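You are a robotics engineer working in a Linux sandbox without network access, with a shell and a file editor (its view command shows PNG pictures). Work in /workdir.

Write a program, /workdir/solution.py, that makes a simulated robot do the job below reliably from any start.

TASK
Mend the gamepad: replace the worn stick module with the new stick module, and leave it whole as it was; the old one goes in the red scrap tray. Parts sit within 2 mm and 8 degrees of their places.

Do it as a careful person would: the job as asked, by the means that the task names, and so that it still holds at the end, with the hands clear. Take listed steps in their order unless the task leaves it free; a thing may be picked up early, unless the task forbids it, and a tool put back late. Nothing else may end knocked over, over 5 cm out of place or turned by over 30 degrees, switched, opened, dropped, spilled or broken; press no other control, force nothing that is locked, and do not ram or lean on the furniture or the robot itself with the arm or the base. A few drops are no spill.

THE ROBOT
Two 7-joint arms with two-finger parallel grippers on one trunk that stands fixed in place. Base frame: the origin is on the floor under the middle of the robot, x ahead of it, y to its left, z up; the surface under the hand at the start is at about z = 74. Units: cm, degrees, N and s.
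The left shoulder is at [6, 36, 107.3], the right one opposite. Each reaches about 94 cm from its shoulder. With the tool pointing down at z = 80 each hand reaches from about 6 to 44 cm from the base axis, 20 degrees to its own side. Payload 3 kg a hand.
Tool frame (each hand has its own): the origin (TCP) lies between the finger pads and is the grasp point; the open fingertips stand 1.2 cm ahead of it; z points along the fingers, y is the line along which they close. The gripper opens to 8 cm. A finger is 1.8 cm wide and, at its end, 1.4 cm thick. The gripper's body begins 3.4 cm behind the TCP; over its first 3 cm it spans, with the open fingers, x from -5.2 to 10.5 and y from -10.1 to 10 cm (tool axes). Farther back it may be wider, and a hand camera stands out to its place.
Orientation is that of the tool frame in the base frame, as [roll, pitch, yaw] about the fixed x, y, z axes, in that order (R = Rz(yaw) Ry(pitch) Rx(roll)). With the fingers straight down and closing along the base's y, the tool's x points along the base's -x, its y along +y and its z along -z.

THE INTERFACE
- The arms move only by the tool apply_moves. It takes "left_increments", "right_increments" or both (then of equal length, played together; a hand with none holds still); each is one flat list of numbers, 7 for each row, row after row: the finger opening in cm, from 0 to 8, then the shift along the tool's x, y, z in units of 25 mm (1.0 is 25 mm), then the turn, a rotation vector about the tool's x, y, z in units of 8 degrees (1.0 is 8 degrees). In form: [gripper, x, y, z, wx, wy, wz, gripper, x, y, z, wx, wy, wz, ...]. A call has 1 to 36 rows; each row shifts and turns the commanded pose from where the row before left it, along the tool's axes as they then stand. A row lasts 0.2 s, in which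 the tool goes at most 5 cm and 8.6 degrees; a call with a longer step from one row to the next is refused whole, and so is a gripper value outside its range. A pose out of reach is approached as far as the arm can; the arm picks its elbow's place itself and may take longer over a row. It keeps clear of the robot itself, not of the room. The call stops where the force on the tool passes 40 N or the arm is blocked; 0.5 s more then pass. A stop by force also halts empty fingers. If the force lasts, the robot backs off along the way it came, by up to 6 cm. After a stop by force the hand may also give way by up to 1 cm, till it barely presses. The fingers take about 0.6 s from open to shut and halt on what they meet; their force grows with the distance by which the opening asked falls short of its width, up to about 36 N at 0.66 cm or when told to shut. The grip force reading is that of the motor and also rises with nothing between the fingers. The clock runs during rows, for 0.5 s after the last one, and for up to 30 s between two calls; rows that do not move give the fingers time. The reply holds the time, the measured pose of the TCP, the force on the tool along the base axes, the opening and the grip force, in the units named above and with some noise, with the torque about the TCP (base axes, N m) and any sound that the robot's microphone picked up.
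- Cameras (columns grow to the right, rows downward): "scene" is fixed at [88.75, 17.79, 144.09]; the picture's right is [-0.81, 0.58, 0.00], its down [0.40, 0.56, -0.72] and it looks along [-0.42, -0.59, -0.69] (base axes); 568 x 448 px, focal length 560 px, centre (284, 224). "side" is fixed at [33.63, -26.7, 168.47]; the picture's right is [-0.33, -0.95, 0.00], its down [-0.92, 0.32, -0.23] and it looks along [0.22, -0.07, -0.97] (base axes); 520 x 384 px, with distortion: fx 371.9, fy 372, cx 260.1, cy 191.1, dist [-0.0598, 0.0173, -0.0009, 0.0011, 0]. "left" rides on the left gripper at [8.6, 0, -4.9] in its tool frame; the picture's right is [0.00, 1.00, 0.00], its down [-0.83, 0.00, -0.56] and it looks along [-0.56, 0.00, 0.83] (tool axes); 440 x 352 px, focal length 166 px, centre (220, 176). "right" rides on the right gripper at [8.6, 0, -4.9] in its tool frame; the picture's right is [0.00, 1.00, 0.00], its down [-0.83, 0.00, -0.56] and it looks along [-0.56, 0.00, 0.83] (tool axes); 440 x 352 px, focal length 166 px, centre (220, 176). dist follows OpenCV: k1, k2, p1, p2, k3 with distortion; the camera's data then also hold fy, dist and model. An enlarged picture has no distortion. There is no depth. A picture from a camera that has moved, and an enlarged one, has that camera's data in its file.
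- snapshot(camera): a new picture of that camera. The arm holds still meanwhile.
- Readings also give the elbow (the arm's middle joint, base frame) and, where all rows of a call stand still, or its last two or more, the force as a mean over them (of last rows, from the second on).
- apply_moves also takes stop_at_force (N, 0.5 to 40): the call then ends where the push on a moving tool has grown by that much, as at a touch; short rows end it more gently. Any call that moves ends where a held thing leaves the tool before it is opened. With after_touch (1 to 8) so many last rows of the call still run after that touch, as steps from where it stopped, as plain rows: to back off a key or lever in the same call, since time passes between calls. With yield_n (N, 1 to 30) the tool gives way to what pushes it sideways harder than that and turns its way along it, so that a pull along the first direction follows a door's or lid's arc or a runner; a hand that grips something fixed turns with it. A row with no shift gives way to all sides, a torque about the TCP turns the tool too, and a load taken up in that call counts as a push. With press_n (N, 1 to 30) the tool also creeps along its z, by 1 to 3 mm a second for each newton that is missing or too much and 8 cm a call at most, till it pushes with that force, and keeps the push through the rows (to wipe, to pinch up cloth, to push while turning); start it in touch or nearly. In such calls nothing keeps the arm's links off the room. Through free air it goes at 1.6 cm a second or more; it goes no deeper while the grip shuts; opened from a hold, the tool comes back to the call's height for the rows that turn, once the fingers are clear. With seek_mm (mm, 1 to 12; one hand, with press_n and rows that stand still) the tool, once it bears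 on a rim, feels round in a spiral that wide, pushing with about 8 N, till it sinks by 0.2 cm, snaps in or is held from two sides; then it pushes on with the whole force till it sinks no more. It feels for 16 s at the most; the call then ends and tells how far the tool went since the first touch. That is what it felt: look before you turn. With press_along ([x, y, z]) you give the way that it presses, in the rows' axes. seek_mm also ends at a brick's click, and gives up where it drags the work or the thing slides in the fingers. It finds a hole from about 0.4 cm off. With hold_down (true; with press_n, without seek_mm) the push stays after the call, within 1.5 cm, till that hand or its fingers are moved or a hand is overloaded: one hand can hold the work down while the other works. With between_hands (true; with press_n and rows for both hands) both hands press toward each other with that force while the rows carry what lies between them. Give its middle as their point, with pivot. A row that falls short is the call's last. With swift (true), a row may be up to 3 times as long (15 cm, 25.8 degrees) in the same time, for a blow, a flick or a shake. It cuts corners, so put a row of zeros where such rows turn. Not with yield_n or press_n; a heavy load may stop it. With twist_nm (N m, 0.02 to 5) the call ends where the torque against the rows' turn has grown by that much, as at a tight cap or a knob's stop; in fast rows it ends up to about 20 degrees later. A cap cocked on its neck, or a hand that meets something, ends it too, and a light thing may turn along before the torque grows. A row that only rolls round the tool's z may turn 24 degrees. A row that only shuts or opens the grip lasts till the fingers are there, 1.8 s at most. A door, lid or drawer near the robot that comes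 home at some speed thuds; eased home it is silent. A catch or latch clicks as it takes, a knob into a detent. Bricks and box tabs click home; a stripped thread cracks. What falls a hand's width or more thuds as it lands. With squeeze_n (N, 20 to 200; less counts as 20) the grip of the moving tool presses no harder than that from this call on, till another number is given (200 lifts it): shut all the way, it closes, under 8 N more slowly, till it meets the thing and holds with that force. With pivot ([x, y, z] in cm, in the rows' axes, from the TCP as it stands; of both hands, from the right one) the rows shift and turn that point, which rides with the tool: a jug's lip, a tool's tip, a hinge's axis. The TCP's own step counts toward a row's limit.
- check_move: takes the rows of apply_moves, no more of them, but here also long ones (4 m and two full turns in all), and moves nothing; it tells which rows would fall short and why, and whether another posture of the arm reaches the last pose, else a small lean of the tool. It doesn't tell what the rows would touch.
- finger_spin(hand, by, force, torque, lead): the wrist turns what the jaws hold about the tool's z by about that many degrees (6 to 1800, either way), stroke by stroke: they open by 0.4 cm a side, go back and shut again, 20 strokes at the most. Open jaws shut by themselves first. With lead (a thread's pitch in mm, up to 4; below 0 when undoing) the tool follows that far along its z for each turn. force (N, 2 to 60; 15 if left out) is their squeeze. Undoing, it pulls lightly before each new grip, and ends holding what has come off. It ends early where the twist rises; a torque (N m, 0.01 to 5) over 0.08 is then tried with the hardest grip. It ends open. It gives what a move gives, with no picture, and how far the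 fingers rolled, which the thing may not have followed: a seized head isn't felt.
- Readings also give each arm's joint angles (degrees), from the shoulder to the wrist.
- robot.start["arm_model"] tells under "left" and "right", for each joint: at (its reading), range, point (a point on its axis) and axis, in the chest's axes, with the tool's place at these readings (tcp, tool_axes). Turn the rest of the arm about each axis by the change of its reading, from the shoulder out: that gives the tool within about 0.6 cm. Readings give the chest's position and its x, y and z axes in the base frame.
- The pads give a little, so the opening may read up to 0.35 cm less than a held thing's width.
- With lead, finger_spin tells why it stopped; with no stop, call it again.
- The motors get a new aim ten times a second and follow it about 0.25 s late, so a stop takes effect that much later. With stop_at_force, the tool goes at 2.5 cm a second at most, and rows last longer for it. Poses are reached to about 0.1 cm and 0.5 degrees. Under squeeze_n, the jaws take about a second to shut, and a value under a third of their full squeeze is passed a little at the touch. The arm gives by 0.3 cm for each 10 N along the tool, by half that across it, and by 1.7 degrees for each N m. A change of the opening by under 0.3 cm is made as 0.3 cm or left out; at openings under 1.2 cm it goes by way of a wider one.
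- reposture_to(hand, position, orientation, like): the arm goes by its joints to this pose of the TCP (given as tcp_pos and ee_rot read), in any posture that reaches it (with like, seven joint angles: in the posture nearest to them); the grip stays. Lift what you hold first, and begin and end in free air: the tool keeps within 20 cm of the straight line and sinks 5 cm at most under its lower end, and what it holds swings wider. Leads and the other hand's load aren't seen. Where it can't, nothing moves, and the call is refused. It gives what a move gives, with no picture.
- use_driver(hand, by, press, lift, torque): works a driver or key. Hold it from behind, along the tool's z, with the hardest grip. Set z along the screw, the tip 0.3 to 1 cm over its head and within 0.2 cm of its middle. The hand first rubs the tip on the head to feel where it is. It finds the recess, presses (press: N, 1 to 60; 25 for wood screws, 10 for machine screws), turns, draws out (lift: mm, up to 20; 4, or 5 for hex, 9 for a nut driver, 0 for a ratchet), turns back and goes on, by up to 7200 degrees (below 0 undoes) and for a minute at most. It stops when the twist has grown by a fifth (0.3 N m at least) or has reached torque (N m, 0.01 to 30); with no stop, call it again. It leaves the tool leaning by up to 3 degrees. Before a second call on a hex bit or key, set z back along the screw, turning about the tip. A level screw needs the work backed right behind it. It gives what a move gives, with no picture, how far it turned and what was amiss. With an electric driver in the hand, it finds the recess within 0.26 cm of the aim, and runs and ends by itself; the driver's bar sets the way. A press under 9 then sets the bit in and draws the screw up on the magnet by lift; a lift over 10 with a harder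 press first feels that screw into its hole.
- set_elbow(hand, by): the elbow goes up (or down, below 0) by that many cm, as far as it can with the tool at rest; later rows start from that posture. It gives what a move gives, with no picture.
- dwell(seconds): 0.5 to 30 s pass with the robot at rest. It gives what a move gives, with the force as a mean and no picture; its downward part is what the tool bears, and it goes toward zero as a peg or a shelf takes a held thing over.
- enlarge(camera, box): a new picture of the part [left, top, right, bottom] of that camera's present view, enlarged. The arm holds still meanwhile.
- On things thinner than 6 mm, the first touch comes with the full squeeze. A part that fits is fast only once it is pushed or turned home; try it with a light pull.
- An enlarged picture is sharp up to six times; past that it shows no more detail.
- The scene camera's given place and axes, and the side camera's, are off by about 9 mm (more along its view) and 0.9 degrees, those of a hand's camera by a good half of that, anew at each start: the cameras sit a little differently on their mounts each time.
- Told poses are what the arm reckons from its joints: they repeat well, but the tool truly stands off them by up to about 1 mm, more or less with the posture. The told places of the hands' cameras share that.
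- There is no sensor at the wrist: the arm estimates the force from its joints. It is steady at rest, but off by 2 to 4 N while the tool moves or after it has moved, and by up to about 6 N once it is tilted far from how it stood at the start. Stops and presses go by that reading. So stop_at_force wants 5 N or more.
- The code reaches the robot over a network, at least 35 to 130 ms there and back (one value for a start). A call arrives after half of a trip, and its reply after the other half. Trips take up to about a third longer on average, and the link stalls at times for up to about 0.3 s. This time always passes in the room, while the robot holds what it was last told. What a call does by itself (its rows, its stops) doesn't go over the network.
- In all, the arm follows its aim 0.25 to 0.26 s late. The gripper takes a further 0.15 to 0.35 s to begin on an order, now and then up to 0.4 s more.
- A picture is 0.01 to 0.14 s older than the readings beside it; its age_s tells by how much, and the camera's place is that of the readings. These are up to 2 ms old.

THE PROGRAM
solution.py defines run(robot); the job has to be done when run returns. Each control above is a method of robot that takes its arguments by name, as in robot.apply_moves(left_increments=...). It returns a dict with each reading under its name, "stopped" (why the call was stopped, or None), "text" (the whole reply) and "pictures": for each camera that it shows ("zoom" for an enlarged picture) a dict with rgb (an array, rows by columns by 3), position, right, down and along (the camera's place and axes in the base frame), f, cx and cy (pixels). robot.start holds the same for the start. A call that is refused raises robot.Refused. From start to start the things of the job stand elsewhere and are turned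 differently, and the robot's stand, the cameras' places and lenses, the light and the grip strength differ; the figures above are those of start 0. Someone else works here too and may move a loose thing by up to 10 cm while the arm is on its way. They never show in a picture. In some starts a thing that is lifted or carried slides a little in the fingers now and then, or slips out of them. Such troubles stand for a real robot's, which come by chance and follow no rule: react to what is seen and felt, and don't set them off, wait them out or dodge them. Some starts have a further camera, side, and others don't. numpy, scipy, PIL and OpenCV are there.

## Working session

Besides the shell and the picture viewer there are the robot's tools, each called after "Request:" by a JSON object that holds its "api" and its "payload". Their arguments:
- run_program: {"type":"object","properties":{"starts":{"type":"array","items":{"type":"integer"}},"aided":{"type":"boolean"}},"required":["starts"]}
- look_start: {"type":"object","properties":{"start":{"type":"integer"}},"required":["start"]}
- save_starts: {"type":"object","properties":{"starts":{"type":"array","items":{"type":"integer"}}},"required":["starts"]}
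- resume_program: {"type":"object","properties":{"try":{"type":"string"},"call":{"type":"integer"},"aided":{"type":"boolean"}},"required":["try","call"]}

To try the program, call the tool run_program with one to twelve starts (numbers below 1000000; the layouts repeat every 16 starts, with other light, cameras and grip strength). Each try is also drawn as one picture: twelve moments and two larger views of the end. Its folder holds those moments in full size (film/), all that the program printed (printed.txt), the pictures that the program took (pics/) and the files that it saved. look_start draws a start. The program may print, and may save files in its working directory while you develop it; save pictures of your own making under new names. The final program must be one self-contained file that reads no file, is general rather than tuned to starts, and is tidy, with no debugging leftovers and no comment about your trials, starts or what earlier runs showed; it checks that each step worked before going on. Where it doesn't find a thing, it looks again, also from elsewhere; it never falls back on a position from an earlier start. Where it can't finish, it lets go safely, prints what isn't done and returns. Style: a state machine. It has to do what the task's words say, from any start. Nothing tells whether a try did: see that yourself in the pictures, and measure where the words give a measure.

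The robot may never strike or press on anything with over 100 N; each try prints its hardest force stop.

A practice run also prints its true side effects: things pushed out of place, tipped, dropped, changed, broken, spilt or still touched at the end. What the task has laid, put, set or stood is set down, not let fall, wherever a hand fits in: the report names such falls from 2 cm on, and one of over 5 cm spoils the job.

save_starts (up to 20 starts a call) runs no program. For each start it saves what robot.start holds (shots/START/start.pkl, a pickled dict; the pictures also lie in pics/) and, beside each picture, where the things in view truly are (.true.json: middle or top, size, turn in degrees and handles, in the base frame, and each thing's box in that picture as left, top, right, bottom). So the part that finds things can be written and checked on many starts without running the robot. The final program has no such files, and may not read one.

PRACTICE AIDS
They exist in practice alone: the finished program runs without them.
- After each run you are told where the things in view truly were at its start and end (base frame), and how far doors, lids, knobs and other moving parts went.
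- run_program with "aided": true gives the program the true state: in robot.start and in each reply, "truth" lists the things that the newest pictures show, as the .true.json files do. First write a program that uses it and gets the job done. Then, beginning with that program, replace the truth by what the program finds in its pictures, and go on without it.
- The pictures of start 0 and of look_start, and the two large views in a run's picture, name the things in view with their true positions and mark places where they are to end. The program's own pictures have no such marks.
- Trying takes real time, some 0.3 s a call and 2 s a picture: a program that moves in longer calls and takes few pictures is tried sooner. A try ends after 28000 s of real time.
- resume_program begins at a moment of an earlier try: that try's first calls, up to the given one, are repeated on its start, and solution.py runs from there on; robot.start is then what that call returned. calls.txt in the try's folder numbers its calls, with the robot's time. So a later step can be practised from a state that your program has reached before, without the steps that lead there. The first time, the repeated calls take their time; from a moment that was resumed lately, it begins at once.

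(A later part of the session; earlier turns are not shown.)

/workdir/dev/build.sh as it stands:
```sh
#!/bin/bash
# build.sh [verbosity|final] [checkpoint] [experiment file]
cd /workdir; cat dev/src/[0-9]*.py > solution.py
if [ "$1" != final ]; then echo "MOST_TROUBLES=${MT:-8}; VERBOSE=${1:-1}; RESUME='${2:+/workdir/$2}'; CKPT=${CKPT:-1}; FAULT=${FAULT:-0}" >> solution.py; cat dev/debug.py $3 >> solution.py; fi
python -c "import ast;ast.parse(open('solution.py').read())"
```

```bash
cd /workdir && grep -n '^>\|^FAULT\|^LOST\|^seek\|^take\|^park\|^fit\|^choose' runs/111_start126/log.txt | head -90; grep -c FAULT runs/111_start126/log.txt
```

```text
1:> survey  #4 t7 elb 99
2:> feel_table  #14 t17 elb 99
4:> calibrate  #22 t35 elb 23
9:> take_stock  #45 t68 elb 23
10:> move_pad right cap #53 t80 elb 23
14:> take_stock right cap #78 t120 elb 23
15:> take_off right cap #90 t137 elb 23
18:> park right cap #110 t166 elb 21
22:> take_stock right cap #119 t180 elb 21
23:> take_off left cap #128 t193 elb 21
26:> park left cap #146 t219 elb 21
29:> take_stock left cap #155 t233 elb 21
30:> take_off direction disc #162 t243 elb 21
35:> park direction disc #196 t300 elb 21
38:> take_stock direction disc #206 t314 elb 21
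39:> take_off faceplate #214 t325 elb 21
44:> park faceplate #247 t382 elb 20
51:> take_stock faceplate #256 t396 elb 20
52:> tell_worn  #263 t405 elb 20
54:> take_stock  #270 t414 elb 20
55:> take_off worn module #276 t421 elb 20
60:> scrap worn module #306 t475 elb 20
64:> take_stock worn module #328 t506 elb 20
65:> take_up new module #336 t515 elb 20
67:> park new module #354 t540 elb 20
70:> take_stock new module #363 t552 elb 20
72:> take_up new module #372 t562 elb 20
77:take_up: the new module has been moved
78:> recover new module #383 t574 elb 20
79:> take_stock new module #385 t578 elb 20
81:> take_up new module #392 t586 elb 20
83:> fit new module #407 t608 elb 20
91:> take_stock new module #429 t648 elb 20
92:> take_up faceplate #436 t658 elb 20
94:> fit faceplate #451 t680 elb 20
96:FAULT faceplate (55.32 -30.69 78.97 y-91.9 t0.0) pad (55.03 -38.73 74.05 y-92.0 t0.0)
102:fit: the faceplate has shifted in the fingers
103:> recover faceplate #459 t690 elb 20
104:> park faceplate #461 t694 elb 20
114:park: the faceplate has been moved
115:> recover faceplate #474 t712 elb 20
116:> take_stock faceplate #476 t716 elb 20
129:take_stock: the direction disc is nowhere to be seen
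130:> recover faceplate #505 t739 elb 20
131:> take_stock faceplate #506 t742 elb 20
132:> seek faceplate #506 t742 elb 20
190:seek: the direction disc has not turned up
191:> recover faceplate #654 t942 elb 20
192:> take_stock faceplate #655 t944 elb 20
193:> seek faceplate #655 t944 elb 20
252:seek: the direction disc has not turned up
253:> recover faceplate #797 t1139 elb 20
254:> take_stock faceplate #798 t1141 elb 20
255:> seek faceplate #798 t1141 elb 20
314:seek: the direction disc has not turned up
315:> recover faceplate #944 t1341 elb 20
316:> take_stock faceplate #945 t1343 elb 20
317:> seek faceplate #945 t1343 elb 20
375:seek: the direction disc has not turned up
376:> recover faceplate #1093 t1544 elb 20
377:> take_stock faceplate #1094 t1548 elb 20
378:> seek faceplate #1094 t1548 elb 20
437:seek: the direction disc has not turned up
438:> recover faceplate #1242 t1750 elb 20
439:> take_stock faceplate #1243 t1752 elb 20
440:> seek faceplate #1243 t1752 elb 20
499:seek: the direction disc has not turned up
500:> recover faceplate #1385 t1946 elb 20
501:> take_stock faceplate #1386 t1948 elb 20
502:> seek faceplate #1386 t1948 elb 20
562:seek: the direction disc has not turned up
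563:> recover faceplate #1534 t2149 elb 19
564:> take_stock faceplate #1535 t2152 elb 19
565:> seek faceplate #1535 t2152 elb 19
624:seek: the direction disc has not turned up
625:> recover faceplate #1679 t2350 elb 19
626:> take_stock faceplate #1680 t2352 elb 19
627:> seek faceplate #1680 t2352 elb 19
684:seek: the direction disc has not turned up
685:> withdraw faceplate #1827 t2552 elb 19
1
```

```bash
cd /workdir && MT=8 dev/build.sh 1 runs/111_start126/ck_506.pkl && sed -n 500,510p runs/111_start126/calls.txt | cut -c1-200
```

```text
500 739.3 s dwell
501 739.4 s snapshot
502 739.6 s enlarge
503 739.8 s enlarge
504 740.0 s enlarge
505 740.2 s enlarge
506 742.4 s dwell
507 744.0 s apply_moves
508 745.2 s apply_moves
509 746.7 s apply_moves
510 747.9 s reposture_to
```

Request:
{"api": "resume_program", "payload": {"try": "111_start126", "call": 506, "aided": true}}

```text
start 126: the program ran to its end; ended at 1333 s after 424 calls; force stops 0; side effects: none; picture: runs/114_start126/film.png
truly, at the start (base frame, cm): gamepad shell middle [72.4, -28.4, 75.9], turned -89.0 degrees; stick module middle [63.0, -12.0, 76.0], turned -93.0 degrees; faceplate middle [74.4, -28.4, 76.8], turned -89.0 degrees; thumb cap middle [73.4, -26.5, 78.1], turned -89.0 degrees; thumb cap middle [73.5, -30.3, 78.1], turned -89.0 degrees; direction disc middle [74.9, -23.6, 77.7], turned -89.0 degrees; red scrap tray top [56.4, -23.2, 74.4], turned 159.0 degrees; blue plug middle [57.4, -2.4, 74.6], turned -90.0 degrees; blue plug middle [57.4, 2.4, 74.6], turned -90.0 degrees; blue lead middle [46.2, 0.0, 74.3]; orange plug middle [57.4, 8.6, 74.5], turned -90.0 degrees; pink parts holder middle [63.0, -12.0, 74.5], turned -93.0 degrees; orange lead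 middle [46.2, 11.0, 74.3]; orange plug middle [57.4, 13.4, 74.5], turned -90.0 degrees; red scrap tray middle [56.4, -23.2, 75.0], turned -21.0 degrees; green plug middle [57.7, 19.6, 74.6], turned -90.0 degrees
truly, at the end (base frame, cm): gamepad shell middle [72.6, -28.3, 75.9], turned -90.0 degrees; stick module middle [73.7, -26.4, 76.8], turned -89.0 degrees; faceplate middle [74.6, -28.3, 76.8], turned -90.0 degrees; thumb cap middle [73.7, -26.4, 78.1], turned -90.0 degrees; thumb cap middle [73.7, -30.2, 78.1], turned -90.0 degrees; direction disc middle [75.2, -23.5, 77.7], turned -45.0 degrees; worn stick module middle [56.3, -23.2, 75.8], turned -92.0 degrees; red scrap tray top [56.4, -23.2, 74.4], turned 159.0 degrees; gamepad leaflet middle [92.3, -31.8, 87.3], turned -88.0 degrees; red scrap tray middle [56.4, -23.2, 75.0], turned -21.0 degrees; pink parts holder middle [63.0, -12.0, 74.5], turned -94.0 degrees; lens brush middle [47.0, 44.0, 78.4], turned -90.0 degrees; green lead middle [46.2, 22.0, 74.3]; blue plug middle [57.4, -2.4, 74.6], turned -90.0 degrees; small spray bottle middle [54.0, 44.5, 79.3], turned -90.0 degrees; orange lead middle [46.2, 11.0, 74.3]
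end; elbow gap 20; cpu 23
```

```bash
cd /workdir && grep -n '^>\|^FAULT\|^LOST\|^seek\|^take\|^park\|^fit\|^choose\|^uncover' runs/114_start126/log.txt | head -60; ls runs/114_start126 | tail -30 | tr '\n' ' '; grep -n "DISC\b" -A6 dev/src/1_models.py | head -60
```

```text
1:> seek faceplate #506 t742 elb 99
60:> uncover faceplate #651 t941 elb 20
61:> take_up faceplate #651 t941 elb 20
65:> park faceplate #666 t963 elb 20
73:> take_stock faceplate #676 t976 elb 20
74:> seek faceplate #676 t976 elb 20
90:> take_up faceplate #715 t1028 elb 20
92:> fit faceplate #731 t1051 elb 20
97:> take_stock faceplate #751 t1080 elb 20
98:> take_up direction disc #758 t1089 elb 20
100:> fit direction disc #771 t1110 elb 20
105:> take_stock direction disc #789 t1133 elb 20
106:> take_up left cap #796 t1142 elb 20
108:> fit left cap #812 t1166 elb 20
113:> take_stock left cap #829 t1189 elb 20
114:> take_up right cap #837 t1201 elb 20
116:> fit right cap #855 t1228 elb 20
122:> take_stock right cap #873 t1251 elb 20
123:> return_pad right cap #880 t1262 elb 20
126:> take_stock right cap #905 t1300 elb 20
127:> inspect right cap #916 t1315 elb 20
130:> withdraw right cap #929 t1331 elb 20
f135_right_cap.jpg f136_left_cap.jpg f137_faceplate.jpg f138_locate.jpg f139_faceplate.jpg f140_gamepad.jpg f141_faceplate.jpg f142_gamepad.jpg f143_direction_disc.jpg f144_gamepad.jpg f145_direction_disc.jpg f146_gamepad.jpg f147_left_cap.jpg f148_gamepad.jpg f149_left_cap.jpg f150_gamepad.jpg f151_right_cap.jpg f152_gamepad.jpg f153_right_cap.jpg f154_gamepad.jpg f155_gamepad.jpg f156_gamepad.jpg f157_scrap_tray.jpg f158_gamepad.jpg film film.png log.txt pics printed.txt solution.py 147:DISC = [cylinder("grey", 1.2, 0.0, 0.88, bevel=0.05)]
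148-CAP = [cylinder("teal", 1.04, 0.0, 0.08), cylinder("teal", 0.5, 0.0, 1.0),
149-       cylinder("teal", 0.94, 0.9, 1.7, bevel=0.1)]
150-HOLDER = [Solid("pink", (2.5, 2.5), 0.31, 0.0, 1.0, bevel=0.05)]
151-TRAY = [Solid("red", (4.15, 3.65), 0.85, 0.0, 2.0, bevel=0.05)]
152-TRAY_MOUTH = Solid("red", (3.6, 3.1), 0.4, 2.0, 2.0)
153-
--
302:    return Part("direction disc", DISC, 0, grasps_around(1.38, 2.3, ANY_TURN), pose(*POST, 3.2),
303-                0.6, make_grasp(1.33, 2.3, 42, 21), (-6.1, -6.1, 33.0))
304-
305-
306-def make_plate():
307-    grasps = [grasp for along in (0.5, -3.0, 3.0, -5.0, 5.0)
308-              for grasp in grasps_around(1.4, 5.35, (0, 180), along=along)]
```

View /workdir/runs/114_start126/f158_gamepad.jpg

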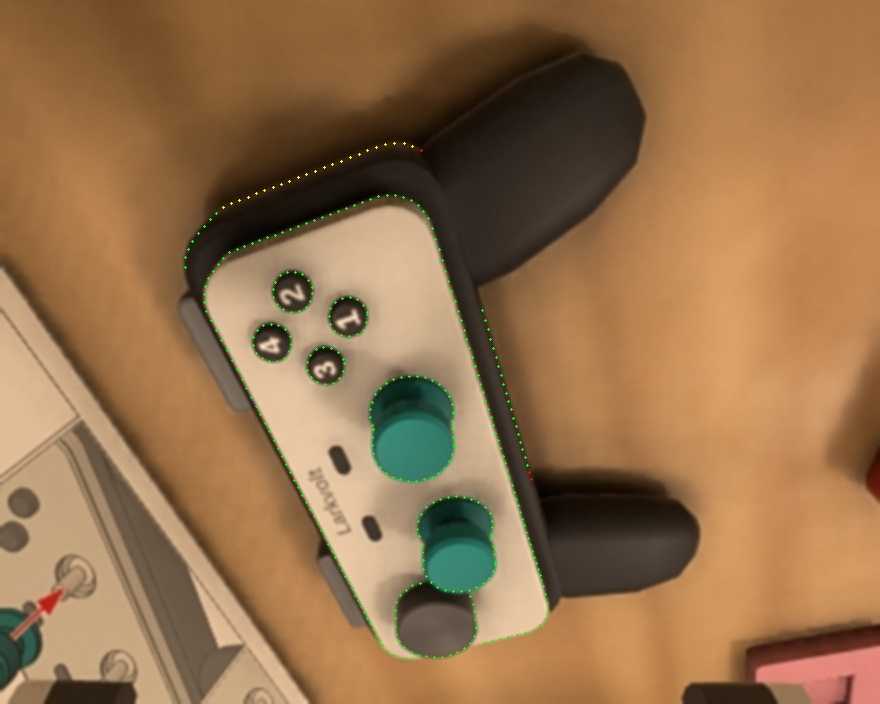

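View /workdir/runs/114_start126/f143_direction_disc.jpg

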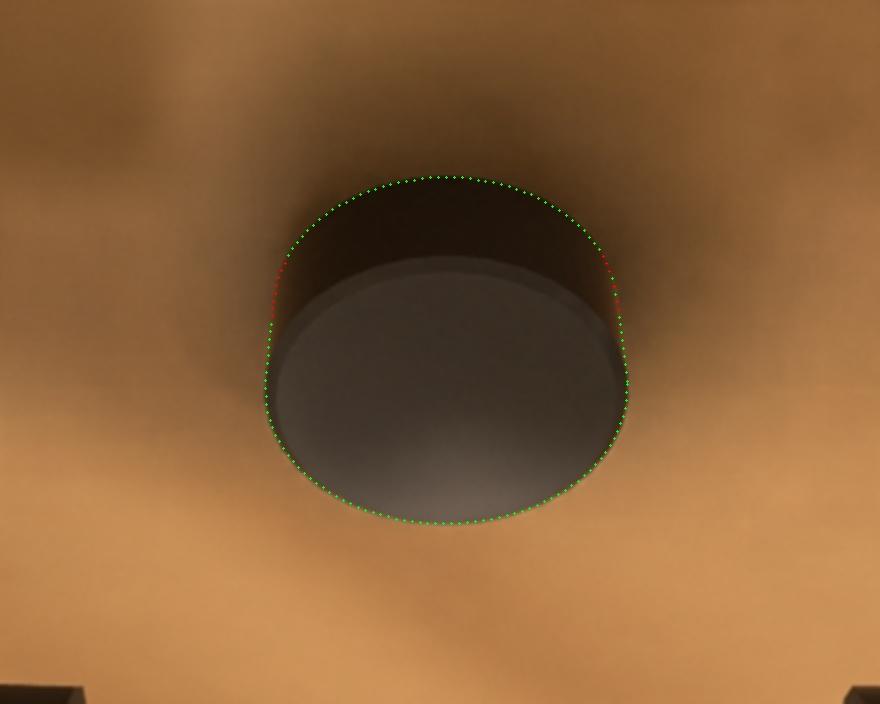

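```bash
cd /workdir && cat dev/src/1_models.py
```

```text
"""Mend the gamepad: swap its worn stick module for the new one.

The right hand does the work and looks through its own camera; the left hand holds the pad down
while a part is pulled. Every thing is a set of rounded prisms that is first found by its colours
and then fitted to the edges in a close picture. A state machine (class Job) takes the caps, the
disc, the faceplate and the worn module off, fits the new module and puts the rest back on.

Units are cm, degrees and N. Poses are 4 x 4 matrices with z up. A hand's pose has its origin at
the TCP, its y along the line on which the fingers close and its camera on the -x side.
"""
import contextlib
import copy
import itertools
import re

import cv2
import numpy as np
from scipy import ndimage
from scipy.spatial.transform import Rotation
from scipy.stats import theilslopes


class Trouble(Exception):
    """A step did not turn out as it should."""


# ------------------------------------------------------------------------------------------ poses

def pose(x=0.0, y=0.0, z=0.0, yaw=0.0, lean=0.0):
    """The pose at a point, turned by yaw; a lean above 0 tips its underside toward its x."""
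    matrix = np.eye(4)
    matrix[:3, :3] = Rotation.from_euler("ZY", [yaw, -lean], degrees=True).as_matrix()
    matrix[:3, 3] = x, y, z
    return matrix


def twist(step):
    """The pose made of a shift and a rotation vector."""
    matrix = pose(*step[:3])
    matrix[:3, :3] = Rotation.from_rotvec(step[3:], degrees=True).as_matrix()
    return matrix


def turn_between(start, end):
    """The rotation vector from one pose to another, in the first one's axes."""
    return Rotation.from_matrix(start[:3, :3].T @ end[:3, :3]).as_rotvec(degrees=True)


def apart(first, second):
    return float(np.linalg.norm(first[:3, 3] - second[:3, 3]))


def askew(first, second):
    return float(np.linalg.norm(turn_between(first, second)))


def raised(matrix, by):
    return pose(z=by) @ matrix


def apply(matrix, points):
    return np.asarray(points) @ matrix[:3, :3].T + matrix[:3, 3]


def yaw_of(matrix):
    return float(np.degrees(np.arctan2(-matrix[0, 1], matrix[1, 1])))


def tilt_of(matrix):
    return float(np.degrees(np.arccos(np.clip(matrix[2, 2], -1.0, 1.0))))


def wrapped(angle, middle=0.0):
    return (angle - middle + 180.0) % 360.0 - 180.0 + middle


def ramp(value, low, high):
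    return np.clip((value - low) / (high - low), 0.0, 1.0)


inverse = np.linalg.inv


# ----------------------------------------------------------------------------------------- shapes

class Solid:
    """An upright prism with rounded corners. Only a sharp one is exact enough to be fitted."""

    def __init__(self, colour, half, radius, low, high, at=(0, 0, 0), bevel=0.0, sharp=True):
        self.colour, self.half, self.radius = colour, np.array(half, float), radius
        self.low, self.high, self.sharp = low, high, sharp
        self.frame = pose(at[0], at[1], 0.0, at[2])
        self.owner = None
        angles = (np.arange(32) + 0.5) * np.pi / 16
        spokes = np.c_[np.cos(angles), np.sin(angles)]
        rings = [np.c_[np.sign(spokes) * (self.half - radius) + spokes * max(radius - inset, 0.0),
                       np.full(32, z)]
                 for z, inset in ((low, 0.0), (high - bevel, 0.0), (high, bevel))]
        self.points = apply(self.frame, np.vstack(rings))

    def placed(self, matrix, owner=None, sunk=-np.inf):
        """A copy at a pose, less what is hidden in a socket of that depth."""
        other = copy.copy(self)
        other.points = apply(matrix, np.maximum(self.points, [-np.inf, -np.inf, sunk]))
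        other.frame, other.owner = matrix @ self.frame, owner
        return other

    def hides(self, other, eye):
        """Whether it stands out above the other's foot, as seen from the eye."""
        up = np.array([0.0, 0.0, 1.0])
        if self.owner is other.owner:
            up = other.frame[:3, 2] * np.sign(apply(inverse(other.frame), eye)[2] - other.low)
        return (self.points @ up).max() > (other.points @ up).min() + 0.1

    def distance(self, points):
        local = apply(inverse(self.frame), points)
        beyond = np.maximum(np.abs(local[:, :2]) - self.half + self.radius, 0.0)
        sideways = np.hypot(*beyond.T) - self.radius
        upward = np.maximum(local[:, 2] - self.high, self.low - local[:, 2])
        outside = np.hypot(np.maximum(sideways, 0.0), np.maximum(upward, 0.0))
        return outside + np.minimum(np.maximum(sideways, upward), 0.0)


def cylinder(colour, radius, low, high, at=(0, 0), **options):
    return Solid(colour, (radius, radius), radius, low, high, (*at, 0), **options)


def block(xs, ys, zs):
    """A piece of a hand, given by its extent along each axis."""
    half = np.ptp(xs) / 2, np.ptp(ys) / 2
    return Solid("hand", half, 0.0, *zs, (np.mean(xs), np.mean(ys), 0), sharp=False)


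STICKS = ((1.9, -0.9), (-1.9, -0.9))
POST = (-4.8, 0.6)
BUTTONS = ((5.75, 0.6), (4.8, 1.55), (3.85, 0.6), (4.8, -0.35))

SHELL = [Solid("dark", (7.45, 3.26), 1.29, 0.1, 2.2, bevel=0.18),
         Solid("green", (3.41, 0.71), 0.01, 2.2, 2.21, (0, 1.5, 0)),
         cylinder("grey", 0.3, 2.2, 3.8, POST, sharp=False),
         *[Solid("dark", (1.75, 3.0), 1.3, 0.0, 2.3, (5.75 * side, -5.2, 14 * side), sharp=False)
           for side in (1, -1)],
         *[Solid("grey", (1.7, 0.45), 0.1, 0.8, 2.0, (4.55 * side, 3.6, 0), sharp=False)
           for side in (1, -1)]]
PLATE = [Solid("light", (6.8, 2.7), 1.0, 0.0, 1.0, bevel=0.07),
         *[cylinder("button", 0.43, 1.0, 1.245, at, bevel=0.05) for at in BUTTONS]]
DISC = [cylinder("grey", 1.2, 0.0, 0.88, bevel=0.05)]
CAP = [cylinder("teal", 1.04, 0.0, 0.08), cylinder("teal", 0.5, 0.0, 1.0),
       cylinder("teal", 0.94, 0.9, 1.7, bevel=0.1)]
HOLDER = [Solid("pink", (2.5, 2.5), 0.31, 0.0, 1.0, bevel=0.05)]
TRAY = [Solid("red", (4.15, 3.65), 0.85, 0.0, 2.0, bevel=0.05)]
TRAY_MOUTH = Solid("red", (3.6, 3.1), 0.4, 2.0, 2.0)


def module(colour):
    return [Solid(colour, (1.01, 1.01), 0.08, 0.0, 1.4, bevel=0.06),
            Solid("in " + colour, (0.75, 0.75), 0.01, 1.4, 1.41),
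            cylinder("stick", 0.55, 1.4, 1.8, bevel=0.2, sharp=False),
            cylinder("stick", 0.3, 1.4, 2.8, sharp=False)]


def hand_solids(width):
    solids = [block((-2.3, 2.3), (-10.2, 10.2), (3.45, 11.0)),
              block((2.3, 5.2), (-1.7, 1.7), (4.5, 8.4)),
              block((-11.2, -2.3), (-1.5, 1.5), (4.5, 8.2)),
              block((-4.5, 4.5), (-4.5, 4.5), (11.0, 28.0)),
              block((-3.0, 3.0), (-9.3, 9.3), (12.0, 16.0))]
    return solids + finger_solids(width)


def finger_solids(width):
    return [block((-depth, depth), (side * width / 2, side * (width / 2 + thickness)), zs)
            for side in (1, -1)
            for depth, thickness, zs in ((0.95, 1.45, (-1.2, 1.0)), (1.1, 2.7, (1.0, 3.45)))]


def underside(solids):
    """Points on the solids' lower faces and upper corners, for checks of clearance."""
    clouds = []
    for solid in solids:
        xs, ys = (np.linspace(-half, half, int(half * 1.6) + 2) for half in solid.half)
        face = np.array(list(itertools.product(xs, ys, [solid.low])))
        corners = np.array(list(itertools.product(xs[[0, -1]], ys[[0, -1]], [solid.high])))
        clouds.append(apply(solid.frame, np.vstack([face, corners])))
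    return np.vstack(clouds)


class Grasp:
    """A hand's pose on a thing, and the width that the fingers close on."""

    def __init__(self, at, width, play=1.7):
        self.at, self.width = at, width
        self.opening = min(width + play, 8.0)

    def tipped(self, lean):
        """The same grasp, swung about the place where the fingers touch."""
        return Grasp(self.at @ pose(z=-0.8, lean=lean) @ pose(z=0.8), self.width, 0.9)


class Thing:
    """A loose thing. It lies by itself, or sits at a seat of its host, or is held by a hand.

    Its symmetry is the least turn after which it looks the same, or 0 if it is round.
    """

    def __init__(self, name, shape, symmetry, grasps=()):
        self.name, self.shape, self.symmetry, self.grasps = name, shape, symmetry, grasps
        self.host, self.seat, self.sunk = None, None, 0.0
        self.riders = []

    @property
    def pose(self):
        return self.seat if self.host is None else self.host.pose @ self.seat

    @property
    def extent(self):
        return max(np.hypot(*solid.points[:, :2].T).max() for solid in self.shape)

    @property
    def middle(self):
        """The middle of its body, in its own frame."""
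        return pose(z=self.shape[-1 if self.shape is CAP else 0].high / 2)

    @property
    def carrier(self):
        """The thing that it sits on, or else itself."""
        return self.host if isinstance(self.host, Thing) else self

    def put(self, seat, host=None, sunk=0.0):
        if self.host is not None:
            self.host.riders.remove(self)
        self.host, self.seat, self.sunk = host, seat, sunk
        if host is not None:
            host.riders.append(self)

    @contextlib.contextmanager
    def supposed(self, place):
        """Lets it lie at the place, if one is given, for as long as a plan is tried out."""
        before = self.seat, self.host, self.sunk
        if place is not None:
            self.put(place)
        try:
            yield
        finally:
            self.put(*before)

    def solids(self, matrix=None):
        """Its solids and those of its riders, where it is or at the given pose."""
        matrix = self.pose if matrix is None else matrix
        solids = [solid.placed(matrix, self, self.sunk) for solid in self.shape]
        for rider in self.riders:
            solids += rider.solids(matrix @ rider.seat)
        return solids


class Part(Thing):
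    """A thing that snaps onto the pad. Its first grasp is the one that it is fitted with.

    It sits at `home` on the pad and begins to engage `entry` above that. A tight part is pulled
    while the left hand holds the pad. The hands then only have room for each other with the grasp
    `pull` and with the left finger at `hold` on the pad's handle.
    """

    def __init__(self, name, shape, symmetry, grasps, home, entry, pull, hold, tight=True):
        super().__init__(name, shape, symmetry, grasps)
        self.home, self.entry = home, entry
        self.pull, self.hold, self.tight = pull, pose(*hold[:2], 3.6, hold[2]), tight
        self.fast = False

    @property
    def off_grasp(self):
        return self.pull if self.tight else self.grasps[0]

    def snap_onto(self, pad):
        self.put(self.home, pad, pad.shape[0].high - self.home[2, 3])
        self.fast = True


def make_grasp(height, width, turn=0, lean=0, along=0.0):
    return Grasp(pose(along, 0, height + 0.012 * lean, 180 + turn, lean), width)


def grasps_around(height, width, turns, leans=(0, 20), along=0.0):
    return [make_grasp(height, width, turn, lean, along) for lean in leans for turn in turns]


ANY_TURN = (0, 30, -30, 60, -60, 90, -90, 120, -120, 150, -150, 180)


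def make_pad():
    handles = [Grasp(pose(6.05 * side, -5.6, 1.8, turn + 14 * side), 3.4)
               for turn in (90, -90) for side in (-1, 1)]
    return Thing("gamepad", SHELL, 360, grasps_around(2.2, 6.45, (0, 180), (0,)) + handles)


def make_cap(name, stick):
    return Part(name, CAP, 0, grasps_around(1.8, 1.78, ANY_TURN), pose(*stick, 3.2), 1.0,
                make_grasp(1.8, 1.78, 12, 20), (-6.1, -6.1, 3.0), tight=False)


def make_disc():
    return Part("direction disc", DISC, 0, grasps_around(1.38, 2.3, ANY_TURN), pose(*POST, 3.2),
                0.6, make_grasp(1.33, 2.3, 42, 21), (-6.1, -6.1, 33.0))


def make_plate():
    grasps = [grasp for along in (0.5, -3.0, 3.0, -5.0, 5.0)
              for grasp in grasps_around(1.4, 5.35, (0, 180), along=along)]
    return Part("faceplate", PLATE, 360, grasps, pose(z=2.2), 2.0,
                make_grasp(1.35, 5.35, 0, 20, 0.8), (-5.1, -5.1, 0.0))


def make_module(name, stick):
    grasps = grasps_around(2.15, 1.9, (0, 90, -90, 180)) + grasps_around(3.2, 0.55, ANY_TURN, (0,))
    return Part(name, module("green"), 90, grasps, pose(*stick, 1.4), 0.8,
                make_grasp(3.1, 0.55, 40, 20), (-5.5, -5.5, 29.0))
```

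```bash
cd /workdir && cat dev/src/2_vision.py dev/src/3_room.py
```

```text
# ----------------------------------------------------------------------------------------- vision

# The right hand's camera in that hand's frame; its columns are right, down and along.
CAMERA = np.array([[0.0, 0.827, 0.5622, -8.6],
                   [1.0, 0.0, 0.0, 0.0],
                   [0.0, 0.5622, -0.827, 4.76],
                   [0.0, 0.0, 0.0, 1.0]])

# Weights on log R, G, B whose sum falls at the outline of a solid of that colour.
CUES = {"teal": (-1, 1, 0), "light": (0, 0, 1), "dark": (0, -1, 0), "grey": (-1, 0, 0.5),
        "green": (-0.5, 1, -0.5), "brown": (1, -0.5, -0.5), "red": (1, -1, 0), "pink": (0, -1, 1),
        "button": (0, -1, 0), "in green": (0.5, -1, 0.5), "in brown": (-1, 0.5, 0.5)}

# Colours that a picture does not tell apart from the given one.
LOOKALIKES = {"grey": ("dark", "button", "stick"), "light": ("stick",), "brown": ("red",)}

# Prior spreads of a fit: shift along x, y, z and turn about them.
ON_TABLE = (2.0, 2.0, 0.0, 0.0, 0.0, 10.0)
ANYHOW = (1.0, 1.0, 1.0, 15.0, 15.0, 15.0)
MOUNT_SPREAD = (0.5, 0.5, 1.0, 0.6, 0.6, 0.6)
EDGE_NOISE = 0.08


def log_colours(rgb):
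    """Redness, blueness and brightness on a log scale."""
    red, green, blue = np.moveaxis(np.log(rgb + 6.0), -1, 0)
    return np.stack([red - green, blue - green, green], -1)


def colour_masks(relative):
    """How well each pixel fits each colour, from log colours relative to the table's wood."""
    red, blue, bright = np.moveaxis(relative, -1, 0)
    neutral = (ramp(blue - red, 0.17, 0.33) * ramp(blue - red, 1.0, 0.8)
               * ramp(red, -0.7, -0.5) * ramp(red, 0.1, -0.02))
    return {"wood": (ramp(blue - red, 0.32, 0.18) * ramp(np.abs(red), 0.26, 0.16)
                     * ramp(blue, 0.28, 0.18) * ramp(bright, -0.85, -0.6)),
            "dark": neutral * ramp(bright, -0.3, -0.55),
            "button": neutral * ramp(bright, -0.2, -0.45),
            "grey": neutral * ramp(bright, -0.05, -0.25),
            "light": neutral * ramp(bright, -0.5, -0.25),
            "teal": ramp(red, -0.4, -0.65) * ramp(blue, 0.0, 0.15),
            "green": ramp(red, -0.2, -0.45) * ramp(blue, 0.25, 0.1),
            "brown": ramp(red, 0.06, 0.16) * ramp(red, 0.7, 0.55) * ramp(blue, 0.12, 0.0),
            "red": ramp(red, 0.3, 0.45) * ramp(blue, -0.05, 0.1),
            "pink": ramp(red, -0.08, 0.03) * ramp(red, 0.42, 0.3) * ramp(blue, 0.15, 0.28)}


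def hull_of(pixels):
    return cv2.convexHull(pixels.astype(np.float32), returnPoints=False)[:, 0]


def outward(edges):
    return np.c_[edges[:, 1], -edges[:, 0]] / (np.linalg.norm(edges, axis=1)[:, None] + 1e-9)


def within(corners, pixels, margin):
    normals = outward(np.roll(corners, -1, 0) - corners)
    return (pixels @ normals.T - (corners * normals).sum(1) < margin).all(1)


class View:
    """A picture, the pose of the hand that took it and the solids that stood in its way."""

    def __init__(self, eye, picture, hand_pose, blockers):
        self.eye, self.hand_pose, self.blockers = eye, hand_pose, blockers
        self.rgb = cv2.GaussianBlur(picture["rgb"].astype(np.float32), (0, 0), 0.8)
        self.size = np.array(self.rgb.shape[1::-1])
        self.focal = picture["f"]
        self.centre = np.array([picture["cx"], picture["cy"]]) - 0.5

    def in_camera(self, points, mount=None):
        mount = self.eye.mount if mount is None else mount
        return apply(inverse(self.hand_pose @ CAMERA @ twist(mount)), points)

    def project(self, points, mount=None):
        local = self.in_camera(points, mount)
        return self.centre + self.focal * local[..., :2] / np.maximum(local[..., 2:], 0.5)

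    def silhouette(self, solids, margin, colours=None):
        """Where the solids show, or just those of them that have one of the colours."""
        mask = np.zeros(self.rgb.shape[:2], np.uint8)
        for solid in sorted(solids, key=lambda solid: solid.points[:, 2].max()):
            pixels = self.project(solid.points)
            cv2.fillConvexPoly(mask, np.round(pixels[hull_of(pixels)]).astype(np.int32),
                               int(colours is None or solid.colour in colours))
        return cv2.dilate(mask, np.ones((2 * margin + 1,) * 2, np.uint8)).astype(np.float32)

    def votes(self):
        """For each colour, 1 where the picture has it, -1 where not and 0 where it is blocked."""
        clear = 1.0 - self.silhouette(self.blockers, 4)
        masks = colour_masks(log_colours(self.rgb) - self.eye.wood)
        return {colour: (2.0 * mask - 1.0) * clear for colour, mask in masks.items()}

    def sample(self, image, points):
        return ndimage.map_coordinates(image, self.project(points).T[::-1], order=1)

    def from_above(self, image, xs, ys, z):
        """An image of this view, laid out on a level plane; rows follow x and columns y."""
        points = np.stack([*np.meshgrid(xs, ys, indexing="ij"), np.full((len(xs), len(ys)), z)], -1)
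        pixels = self.project(points).astype(np.float32)
        return cv2.remap(image.astype(np.float32), pixels[..., 0], pixels[..., 1], cv2.INTER_LINEAR)

    def outline(self, solids, others=()):
        """Points on the solids' visible outlines, with their normals, cues and owners."""
        everything = [*solids, *others, *self.blockers]
        pixels = [self.project(solid.points) for solid in everything]
        hulls = [hull_of(projected) for projected in pixels]
        eye, found = (self.hand_pose @ CAMERA)[:3, 3], []
        for solid, projected, hull in zip(solids, pixels, hulls):
            if not solid.sharp:
                continue
            following = np.roll(hull, -1)
            edges = projected[following] - projected[hull]
            lengths = np.linalg.norm(edges, axis=1)
            ends = np.cumsum(lengths)
            along = np.arange(0.0, ends[-1], max(4.0, ends[-1] / 150))
            side = np.searchsorted(ends, along, "right")
            rest = ((ends[side] - along) / lengths[side])[:, None]
            points = solid.points[hull[side]] * rest + solid.points[following[side]] * (1 - rest)
            spots = self.project(points)
            keep = ((spots > 6) & (spots < self.size - 7)).all(1)
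            for other, its_pixels, its_hull in zip(everything, pixels, hulls):
                alike = other.colour == solid.colour
                if other is not solid and (alike or other.hides(solid, eye)):
                    keep &= ~within(its_pixels[its_hull], spots, 0 if alike else 3)
            found.append((points[keep], outward(edges)[side][keep],
                          np.tile(CUES[solid.colour], (keep.sum(), 1)),
                          np.full(keep.sum(), solid.owner)))
        return [np.concatenate(column) for column in zip(*found)]

    def edges(self, spots, normals, cues, reach):
        """How far along each normal the matching edge lies, and how clearly it shows."""
        step = max(0.5, reach / 12)
        flank = int(np.ceil(2.5 / step))
        count = int(reach / step) + 1 + flank
        offsets = np.arange(-count, count + 1) * step
        probes = (spots[:, None] + normals[:, None] * offsets[:, None]).astype(np.float32)
        colours = cv2.remap(self.rgb, probes[..., 0], probes[..., 1], cv2.INTER_LINEAR,
                            borderMode=cv2.BORDER_REPLICATE)
        level = (np.log(colours + 6.0) * cues[:, None]).sum(2)
        fall = ramp(level[:, :-2 * flank] - level[:, 2 * flank:], 0.0, 0.3)
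        slope = np.linalg.norm(np.gradient(colours, axis=1), axis=2)[:, flank:-flank]
        offsets = offsets[flank:-flank]
        best = np.argmax(slope * fall * np.exp(-0.5 * (offsets / reach) ** 2), 1)
        rows, peak = np.arange(len(best)), np.clip(best, 1, len(offsets) - 2)
        before, at, after = (slope[rows, peak + k] for k in (-1, 0, 1))
        part = np.clip(0.5 * (before - after) / np.minimum(before - 2 * at + after, -1e-3), -1, 1)
        return offsets[peak] + part * step, fall[rows, best] * (best == peak)


class Eye:
    """Finds and measures things; learns the wood's colour and how the camera sits on its mount."""

    def __init__(self):
        self.mount = np.zeros(6)
        self.wood = None

    def learn_wood(self, views, table):
        xs, ys = np.arange(44.0, 66.0), np.arange(-50.0, -5.0)
        patches = [view.from_above(view.rgb, xs, ys, table) for view in views]
        self.wood = np.median(log_colours(np.array(patches)).reshape(-1, 3), 0)

    def search(self, thing, views, xs, ys, base, ground="wood"):
        """Matches the thing's colours, as seen from above, over a grid: scores and best yaws."""
        cell = xs[1] - xs[0]
        solids = sorted(thing.solids(pose()), key=lambda solid: solid.points[:, 2].max())
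        votes = [view.votes() for view in views]
        heights = {solid.colour: solid.points[:, 2].max() for solid in solids}
        colours = [colour for colour in heights if colour in votes[0]]
        maps = {}
        for colour in (*colours, ground):
            plans = [view.from_above(vote[colour], xs, ys, base + heights.get(colour, 0.0))
                     for view, vote in zip(views, votes)]
            maps[colour] = np.sum(plans, 0) / np.maximum(np.count_nonzero(plans, 0), 1)
        radius = int((thing.extent + 2.0) / cell)
        yaws = np.arange(0.0, max(thing.symmetry, 1), 6.0)
        scores = []
        for yaw in yaws:
            paint = np.zeros((2 * radius + 1,) * 2, np.uint8)
            for solid in solids:
                if solid.colour in colours:
                    top = apply(pose(yaw=yaw), solid.points[-32:])[:, 1::-1] / cell + radius
                    cv2.fillConvexPoly(paint, np.round(top * 8).astype(np.int32),
                                       colours.index(solid.colour) + 1, shift=3)
            gap = ndimage.distance_transform_edt(paint == 0) * cell
            layers = {colour: paint == k + 1 for k, colour in enumerate(colours)}
            layers[ground] = (gap > 0.6) & (gap < 1.8)
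            weights = {colour: np.sqrt(layer.sum()) for colour, layer in layers.items()}
            # Bare ground alone must not make a match.
            weights[ground] = min(weights[ground], sum(weights[colour] for colour in colours))
            total = sum(cv2.filter2D(maps[colour], -1, layer * weights[colour] / layer.sum(),
                                     borderType=cv2.BORDER_CONSTANT)
                        for colour, layer in layers.items() if layer.any())
            scores.append(total / sum(weights.values()))
        return np.max(scores, 0), yaws[np.argmax(scores, 0)]

    def blobs(self, thing, views, centre, radius, known):
        """Points where each view has the thing's colour, or a known solid to hide or mimic it."""
        colour, cell = thing.shape[0].colour, max(0.2, radius / 70)
        span = np.arange(-radius, radius, cell)
        axes = centre[0] + span, centre[1] + span, centre[2] + np.arange(0.2, 5.5, cell)
        agreed = 0.0
        for view in views:
            explained = view.silhouette(known, 2, (colour, *LOOKALIKES.get(colour, ())))
            votes = view.votes()[colour] * (1.0 - explained)
            votes = np.maximum(votes, view.silhouette(known, 0) - 1.0)
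            agreed += np.stack([view.from_above(votes, *axes[:2], z) for z in axes[2]], -1)
        patches, _ = ndimage.label(agreed > max(len(views) - 1.6, 1.2))
        volumes = np.bincount(patches.ravel()) * cell ** 3
        labels = [label for label in np.argsort(-volumes)
                  if label and volumes[label] > 0.23 * thing.extent ** 2]
        corner = np.array([axis[0] for axis in axes])
        return [corner + cell * np.array(middle)
                for middle in ndimage.center_of_mass(patches > 0, patches, labels)]

    def locate(self, thing, views, points, table):
        """The best fit, in any attitude, with the thing's middle near one of the points."""
        middle, wide = thing.middle, 0.5 + 0.15 * thing.extent

        def attempt(centre, spread=ANYHOW, reach=wide):
            with thing.supposed(centre @ inverse(middle)):
                found, support = self.fit(thing, views, spread, centre, reach)
            return support["all"] * (apart(found @ middle, centre) < thing.extent), found @ middle

        turns = np.arange(0.0, max(thing.symmetry, 1), 30.0)
        attitudes = [pose(yaw=yaw_of(thing.pose) + turn) for turn in turns]
        tries = [attempt(pose(*points[0][:2], table) @ attitude @ middle, ON_TABLE)
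                 for attitude in attitudes]
        if thing.extent < 3.0:
            attitudes += [pose(lean=180.0), *(pose(yaw=yaw, lean=lean) for lean in (40.0, 90.0)
                                              for yaw in range(0, 360, 45))]
        tries += [attempt(pose(*point) @ attitude) for point in points for attitude in attitudes]
        for size, reach in ((25.0, wide), (25.0, wide), (10.0, 0.4)):
            for nudge in np.vstack([np.eye(3), -np.eye(3)]) * size:
                tries.sort(key=lambda tried: -tried[0])
                tries += [attempt(centre @ twist([0, 0, 0, *nudge]), reach=reach)
                          for _, centre in tries[:2]]
        share, centre = max(tries, key=lambda tried: tried[0])
        if thing.shape is DISC and self.is_reversed(centre, views):
            centre = centre @ pose(lean=180.0)
        return centre @ inverse(middle), share

    @staticmethod
    def is_reversed(centre, views):
        """The disc has the same outline either way up, but only its underside has a dark hole."""
        evidence = 0.0
        for view in views:
            sight = apply(inverse(centre) @ view.hand_pose @ CAMERA, np.zeros(3))
            facing = sight[2] / np.linalg.norm(sight)
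            ring = cylinder("grey", 1.0, *[np.sign(facing) * DISC[0].high / 2] * 2).points[:32]
            rings = [apply(centre, ring * [radius, radius, 1.0]) for radius in (0.12, 0.7)]
            hole, face = (np.median(view.sample(view.rgb[..., 1], points)) for points in rings)
            evidence += facing ** 3 * (1.0 if hole < 0.55 * face else -1.0)
        return evidence > 0.0

    def fit(self, thing, views, spread=ON_TABLE, axes=None, reach=0.7, others=(), calibrate=False):
        """The thing's pose that fits the edges best, and the share of each part's outline seen."""
        start = thing.pose
        axes = start if axes is None else axes
        spreads = np.r_[spread, np.array(MOUNT_SPREAD) * calibrate]
        spreads[5] *= thing.symmetry > 0
        free = np.flatnonzero(spreads)
        state = np.r_[np.zeros(6), self.mount]

        def placement(values):
            return axes @ twist(values[:6]) @ inverse(axes) @ start

        for reach in np.geomspace(reach, 0.09, 7):
            here = placement(state)
            sightings = []
            for view in views:
                points, normals, cues, owners = view.outline(thing.solids(here), others)
                if len(points):
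                    scale = view.focal / view.in_camera(points)[:, 2]
                    spots = view.project(points)
                    shift, clear = view.edges(spots, normals, cues, max(2.5, reach * scale.mean()))
                    sightings.append((view, apply(inverse(here), points), normals / scale[:, None],
                                      spots + normals * shift[:, None], clear, owners))
            if not sightings:
                return start, {"all": 0.0}

            def misses(values):
                there = placement(values)
                return np.concatenate([
                    ((view.project(apply(there, local), values[6:]) - aims) * ways).sum(1)
                    for view, local, ways, aims, _, _ in sightings])

            clear, owners = (np.concatenate([seen[k] for seen in sightings]) for k in (4, 5))
            miss = misses(state)
            slopes = np.array([(misses(state + 0.01 * np.eye(12)[k]) - miss) / 0.01 for k in free])
            prior, step = spreads[free] ** -2.0, np.zeros(len(free))
            for _ in range(8):
                outlying = (miss + step @ slopes) / max(0.02, reach / 4)
                weighted = slopes * clear ** 2 / (1 + outlying ** 2) / EDGE_NOISE ** 2
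                step = -np.linalg.solve(weighted @ slopes.T + np.diag(prior),
                                        weighted @ miss + prior * state[free])
            state[free] += step
            self.mount = state[6:].copy()
        agrees = (clear > 0.4) & (np.abs(misses(state)) < 0.07)
        support = {owner: agrees[owners == owner].mean() for owner in set(owners)
                   if (owners == owner).sum() > 12}
        return placement(state), {**support, "all": agrees.sum() / max(len(agrees), 40)}


# ------------------------------------------------------------------------------------------- room

CELL = 0.5
GRID_X = np.arange(15.0, 105.0, CELL)
GRID_Y = np.arange(-80.0, 30.0, CELL)
LEVELS = np.arange(0.0, 28.0, CELL)
LEAFLET_LEAN = np.tan(np.radians(26.0))


class Room:
    """The fixed surroundings. A ray that reaches the table's wood runs through free space."""

    def __init__(self, views, things, table):
        self.table = table
        solids = [solid for thing in things for solid in thing.solids()]
        masks = [self.open_pixels(view, solids) for view in views]

        def seen(z):
            return np.array([view.from_above(mask, GRID_X, GRID_Y, table + z)
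                             for view, mask in zip(views, masks)])

        self.edge = self.near_edge(views[0], min(thing.pose[0, 3] for thing in things) - 8.0)
        near = (GRID_X > self.edge + 3.0) & (GRID_X < self.edge + 35.0)
        profile = seen(0.0)[:, near].mean((0, 1))
        rise = ndimage.gaussian_filter1d(profile, 2.0, order=1)
        self.wall = GRID_Y[np.argmax(rise * (GRID_Y < -40.0))]

        free = np.logical_or.accumulate([seen(z).max(0) > 0.5 for z in LEVELS])
        height = ndimage.grey_closing(CELL * (~free).sum(0), size=3)
        height[GRID_X < self.edge + 1.0] = 0.0
        height = np.minimum(height, self.leaflet(height))
        height[:, GRID_Y <= self.wall] = np.inf
        self.height = height
        self.space = ndimage.distance_transform_edt(LEVELS >= height[..., None], CELL) - CELL / 2
        leads = ndimage.binary_closing((seen(0.3) < 0.75).sum(0) > 1, iterations=2)
        bare = (height == 0.0) & ~leads & (GRID_X > self.edge + 2.0)[:, None]
        self.bare = ndimage.distance_transform_edt(bare, CELL)

    @property
    def corner(self):
        """The place where the table's near edge meets the wall at its right."""
        return pose(self.edge, self.wall, self.table)

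    @staticmethod
    def open_pixels(view, solids):
        """The broad patches of a picture that show wood or one of the loose things on it."""
        mask = (view.votes()["wood"] > 0.2) | (view.silhouette(solids, 3) > 0)
        patches, _ = ndimage.label(ndimage.binary_opening(mask, iterations=1))
        broad = np.bincount(patches.ravel())[patches] > 300
        return (patches > 0) & broad & (view.silhouette(view.blockers, 4) == 0)

    def near_edge(self, view, limit):
        """The table's edge toward the robot: the farthest step in colour that runs right across.

        Unlike a seam in the wood, it has the wall's colour before it at its right end.
        """
        xs = np.arange(GRID_X[0], max(limit, GRID_X[0] + 5.0), 0.25)
        plan = view.from_above(view.rgb, xs, np.arange(-52.0, -5.0, 0.5), self.table)
        steps = np.abs(np.log(plan[3:] + 6.0) - np.log(plan[:-3] + 6.0)).sum(2)
        across = np.percentile(ndimage.maximum_filter1d(steps, 3, axis=0), 35, axis=1)
        end = log_colours(plan[:, 2:12]).mean(1)
        change = [np.abs(end[k + 3:k + 11].mean(0) - end[max(k - 8, 0):k + 1].mean(0)).sum()
                  for k in range(len(across))]
        scores = np.minimum(across, 0.55) * np.minimum(change, 0.45)
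        return xs[np.flatnonzero(scores >= min(0.13, scores.max()))[-1]]

    def leaflet(self, height):
        """A bound on the height beyond the foot of the leaflet, which leans back from it."""
        span = (GRID_Y > self.wall + 8.0) & (GRID_Y < self.wall + 42.0)
        tall = (height > 3.0) & (GRID_X > self.edge + 30.0)[:, None]
        slope, foot = theilslopes(GRID_X[np.argmax(tall[:, span], 0)], GRID_Y[span])[:2]
        beyond = GRID_X[:, None] - (foot - CELL + slope * GRID_Y)
        return np.where((beyond > 0.0) & (GRID_Y < self.wall + 49.0), beyond / LEAFLET_LEAN, np.inf)

    def clearance(self, points):
        index = (points - [GRID_X[0], GRID_Y[0], self.table]) / CELL
        found = ndimage.map_coordinates(self.space, index.T, order=1, mode="nearest")
        above_all = points[:, 2] > self.table + LEVELS[-1] + 2.0
        return np.where(above_all, points[:, 1] - self.wall, found)

    def bare_around(self, points):
        """How far the bare table top reaches around each point."""
        index = (points[:, :2] - [GRID_X[0], GRID_Y[0]]) / CELL
        return ndimage.map_coordinates(self.bare, index.T, order=1)
```

```bash
cd /workdir && cat dev/src/4_hands.py; dev/build.sh final; awk 'length>100{print FILENAME": "FNR}' solution.py; python -m pyflakes solution.py 2>&1 | head; cp solution.py dev/final_v3.py; md5sum solution.py
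```

```text
# ------------------------------------------------------------------------------------------ hands

TO_TOOL = np.array([-1.0, 1.0, -1.0])
FINGERTIP = 1.2
GUARD = 7.0
SQUEEZE = 36.0
SWIVEL = {"left": 0.0, "right": -8.0}


class Link:
    """Calls the robot, and keeps its newest readings and the last pop or snap that it heard."""

    def __init__(self, robot):
        self.robot, self.readings, self.sound = robot, dict(robot.start), None
        self.still = False

    def call(self, control, **arguments):
        try:
            reply = getattr(self.robot, control)(**arguments)
        except self.robot.Refused as refusal:
            raise Trouble(f"{control} was refused: {refusal}") from None
        self.readings.update(reply)
        self.still = False
        for line in reply["text"].split("\n"):
            if line.startswith("heard"):
                self.sound = [self.sound, *re.findall("pop|snap", line)][-1]
        return reply

    def picture(self, control, **arguments):
        """A picture of the right hand's camera, taken once the arm has come to rest."""
        if not self.still:
            self.call("dwell", seconds=0.5)
        pictures = self.call(control, camera="right", **arguments)["pictures"]
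        self.still = True
        return pictures["zoom" if control == "enlarge" else "right"]


class Hand:
    def __init__(self, link, side, middle_yaw):
        self.link, self.side, self.middle_yaw = link, side, middle_yaw
        self.shoulder = np.array([6.0, 36.0 if side == "left" else -36.0, 107.3])
        self.opening = min(self.width, 8.0)
        self.riders, self.grasp = [], None

    def reading(self, name):
        return self.link.readings[f"{self.side}_{name}"]

    @property
    def pose(self):
        matrix = pose(*self.reading("tcp_pos"))
        turn = Rotation.from_euler("xyz", self.reading("ee_rot"), degrees=True)
        matrix[:3, :3] = turn.as_matrix() * TO_TOOL
        return matrix

    @property
    def width(self):
        return self.reading("width")

    @property
    def load(self):
        return self.riders[0] if self.riders else None

    def holds(self):
        return abs(self.width - self.grasp.width) < 0.35

    def solids(self):
        return [solid.placed(self.pose) for solid in hand_solids(self.width)]

    def cloud(self):
        """Points of the hand and of its load, in the hand's frame."""
        load = self.load.solids(self.load.seat) if self.load else []
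        return underside(hand_solids(self.width) + load)

    def yaw(self, matrix):
        """A pose's yaw within the one full turn that this hand keeps to."""
        return wrapped(yaw_of(matrix), self.middle_yaw)

    def reaches(self, matrix, spare=0.0):
        """Whether the arm gets there with its joints in range and clear of the wall.

        A sideways lean turns the forearm, the more so the straighter the wrist is. If the wrist is
        bent backward, a slight one swings the elbow out instead.
        """
        ahead, aside, up = apply(matrix, [0.0, 0.0, 20.7]) - self.shoulder
        out, heading = np.hypot(ahead, aside) - 8.8, np.degrees(np.arctan2(aside, ahead))
        stretch = np.hypot(out, up)
        if not 24.0 + spare < stretch < 69.5 - spare or max(matrix[0, 2], -matrix[1, 2]) > 0.45:
            return False
        forearm = 78.0 + np.degrees(np.arctan2(up, out) - np.arccos(6.0 / stretch + stretch / 78.6))
        outward, sideways = np.degrees(np.arcsin(apply(pose(yaw=-heading), matrix[:3, 2])[:2]))
        bend = forearm + outward
        roll = self.yaw(matrix) - heading - np.degrees(np.arctan2(sideways, max(bend, 10.0)))
        return -100.0 < roll < 185.0 and bend > (-10.0 if -16.0 < sideways < -3.0 else -20.0)

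    def path(self, start, end, step, turn=7.5):
        """Evenly spaced poses from start to end."""
        ends = np.array([[*at[:3, 3], self.yaw(at), *turn_between(pose(yaw=yaw_of(at)), at)]
                         for at in (start, end)])
        change = ends[1] - ends[0]
        turning = abs(change[3]) + np.linalg.norm(change[4:])
        count = int(max(apart(start, end) / step, turning / turn)) + 1
        return [pose(*at[:4]) @ twist([0, 0, 0, *at[4:]]) for at in np.linspace(*ends, count + 1)]

    def rows(self, poses):
        return [[self.opening, *(apply(inverse(start), end[:3, 3]) * TO_TOOL / 2.5),
                 *(turn_between(start, end) * TO_TOOL / 8.0)]
                for start, end in zip(poses, poses[1:])]

    def play(self, rows, **options):
        """Runs the rows; returns why they were stopped, if they were."""
        for first in range(0, len(rows), 36):
            numbers = [float(number) for row in rows[first:first + 36] for number in row]
            reply = self.link.call("apply_moves", **{f"{self.side}_increments": numbers}, **options)
            if self.load and not self.holds():
                raise Trouble(f"the {self.load.name} has slipped")
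            if reply["stopped"]:
                return reply["stopped"]
        return None

    def stay(self, count, **options):
        return self.play([[self.opening, 0, 0, 0, 0, 0, 0]] * count, **options)

    def slide(self, goal, step, **options):
        return self.play(self.rows(self.path(self.pose, goal, step)), **options)

    def move(self, goal, step=3.5, **options):
        """A straight move that has to arrive."""
        for _ in range(3):
            stopped = self.slide(goal, step, **options)
            if stopped:
                raise Trouble(f"the {self.side} hand was {stopped}")
            if apart(self.pose, goal) < 0.3 and askew(self.pose, goal) < 1.5:
                return
        raise Trouble(f"the {self.side} hand fell short")

    def swing(self, goal, step=3.5, **options):
        """A move that may turn far: it goes in stages, and the elbow is brought back after each."""
        poses = self.path(self.pose, goal, step, 4.0)
        turned = sum(np.abs(turn_between(*pair)) for pair in zip(poses, poses[1:]))
        for index in np.linspace(0, len(poses) - 1, int(turned @ [1 / 16, 1 / 16, 1 / 60]) + 2)[1:]:
            self.move(poses[round(index)], step, **options)
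            self.straighten()

    def straighten(self):
        """Swings the elbow back to its place; as the hand turns, it drifts toward the wall."""
        joints = np.array(self.reading("joint angles"))
        drift = joints[2] - SWIVEL[self.side] * np.clip(joints[1] / 10.0, -2.0, 1.0)
        if abs(drift) > 7.0:
            joints[[0, 2]] += 1.3 * drift * np.array([np.cos(np.radians(joints[1])), -1.0])
            self.link.call("reposture_to", hand=self.side, position=self.reading("tcp_pos"),
                           orientation=self.reading("ee_rot"), like=joints.tolist())

    def settle(self, goal):
        """Corrects the pose until the readings agree closely with the goal."""
        for _ in range(5):
            miss = np.linalg.norm((self.pose - goal)[:2, 3])
            if miss < 0.025 and askew(self.pose, goal) < 0.25:
                return
            self.play(self.rows([self.pose, raised(goal, 0.35), goal]))

    def touch(self, goal, step=0.12):
        """Creeps toward the goal; tells whether something stopped it."""
        return bool(self.slide(goal, step, stop_at_force=GUARD))

    def down(self):
        """The way straight down, in the tool's axes."""
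        return (-self.pose[2, :3] * TO_TOOL).tolist()

    def press(self, force, count, **options):
        return self.stay(count, press_n=force, press_along=self.down(), **options)

    def set_opening(self, opening):
        if abs(opening - self.opening) > 0.05:
            self.opening = opening
            self.stay(7, squeeze_n=SQUEEZE)
python3.13: No module named pyflakes
e0f85277ac90c7f65bfd1cb990194d57  solution.py
```

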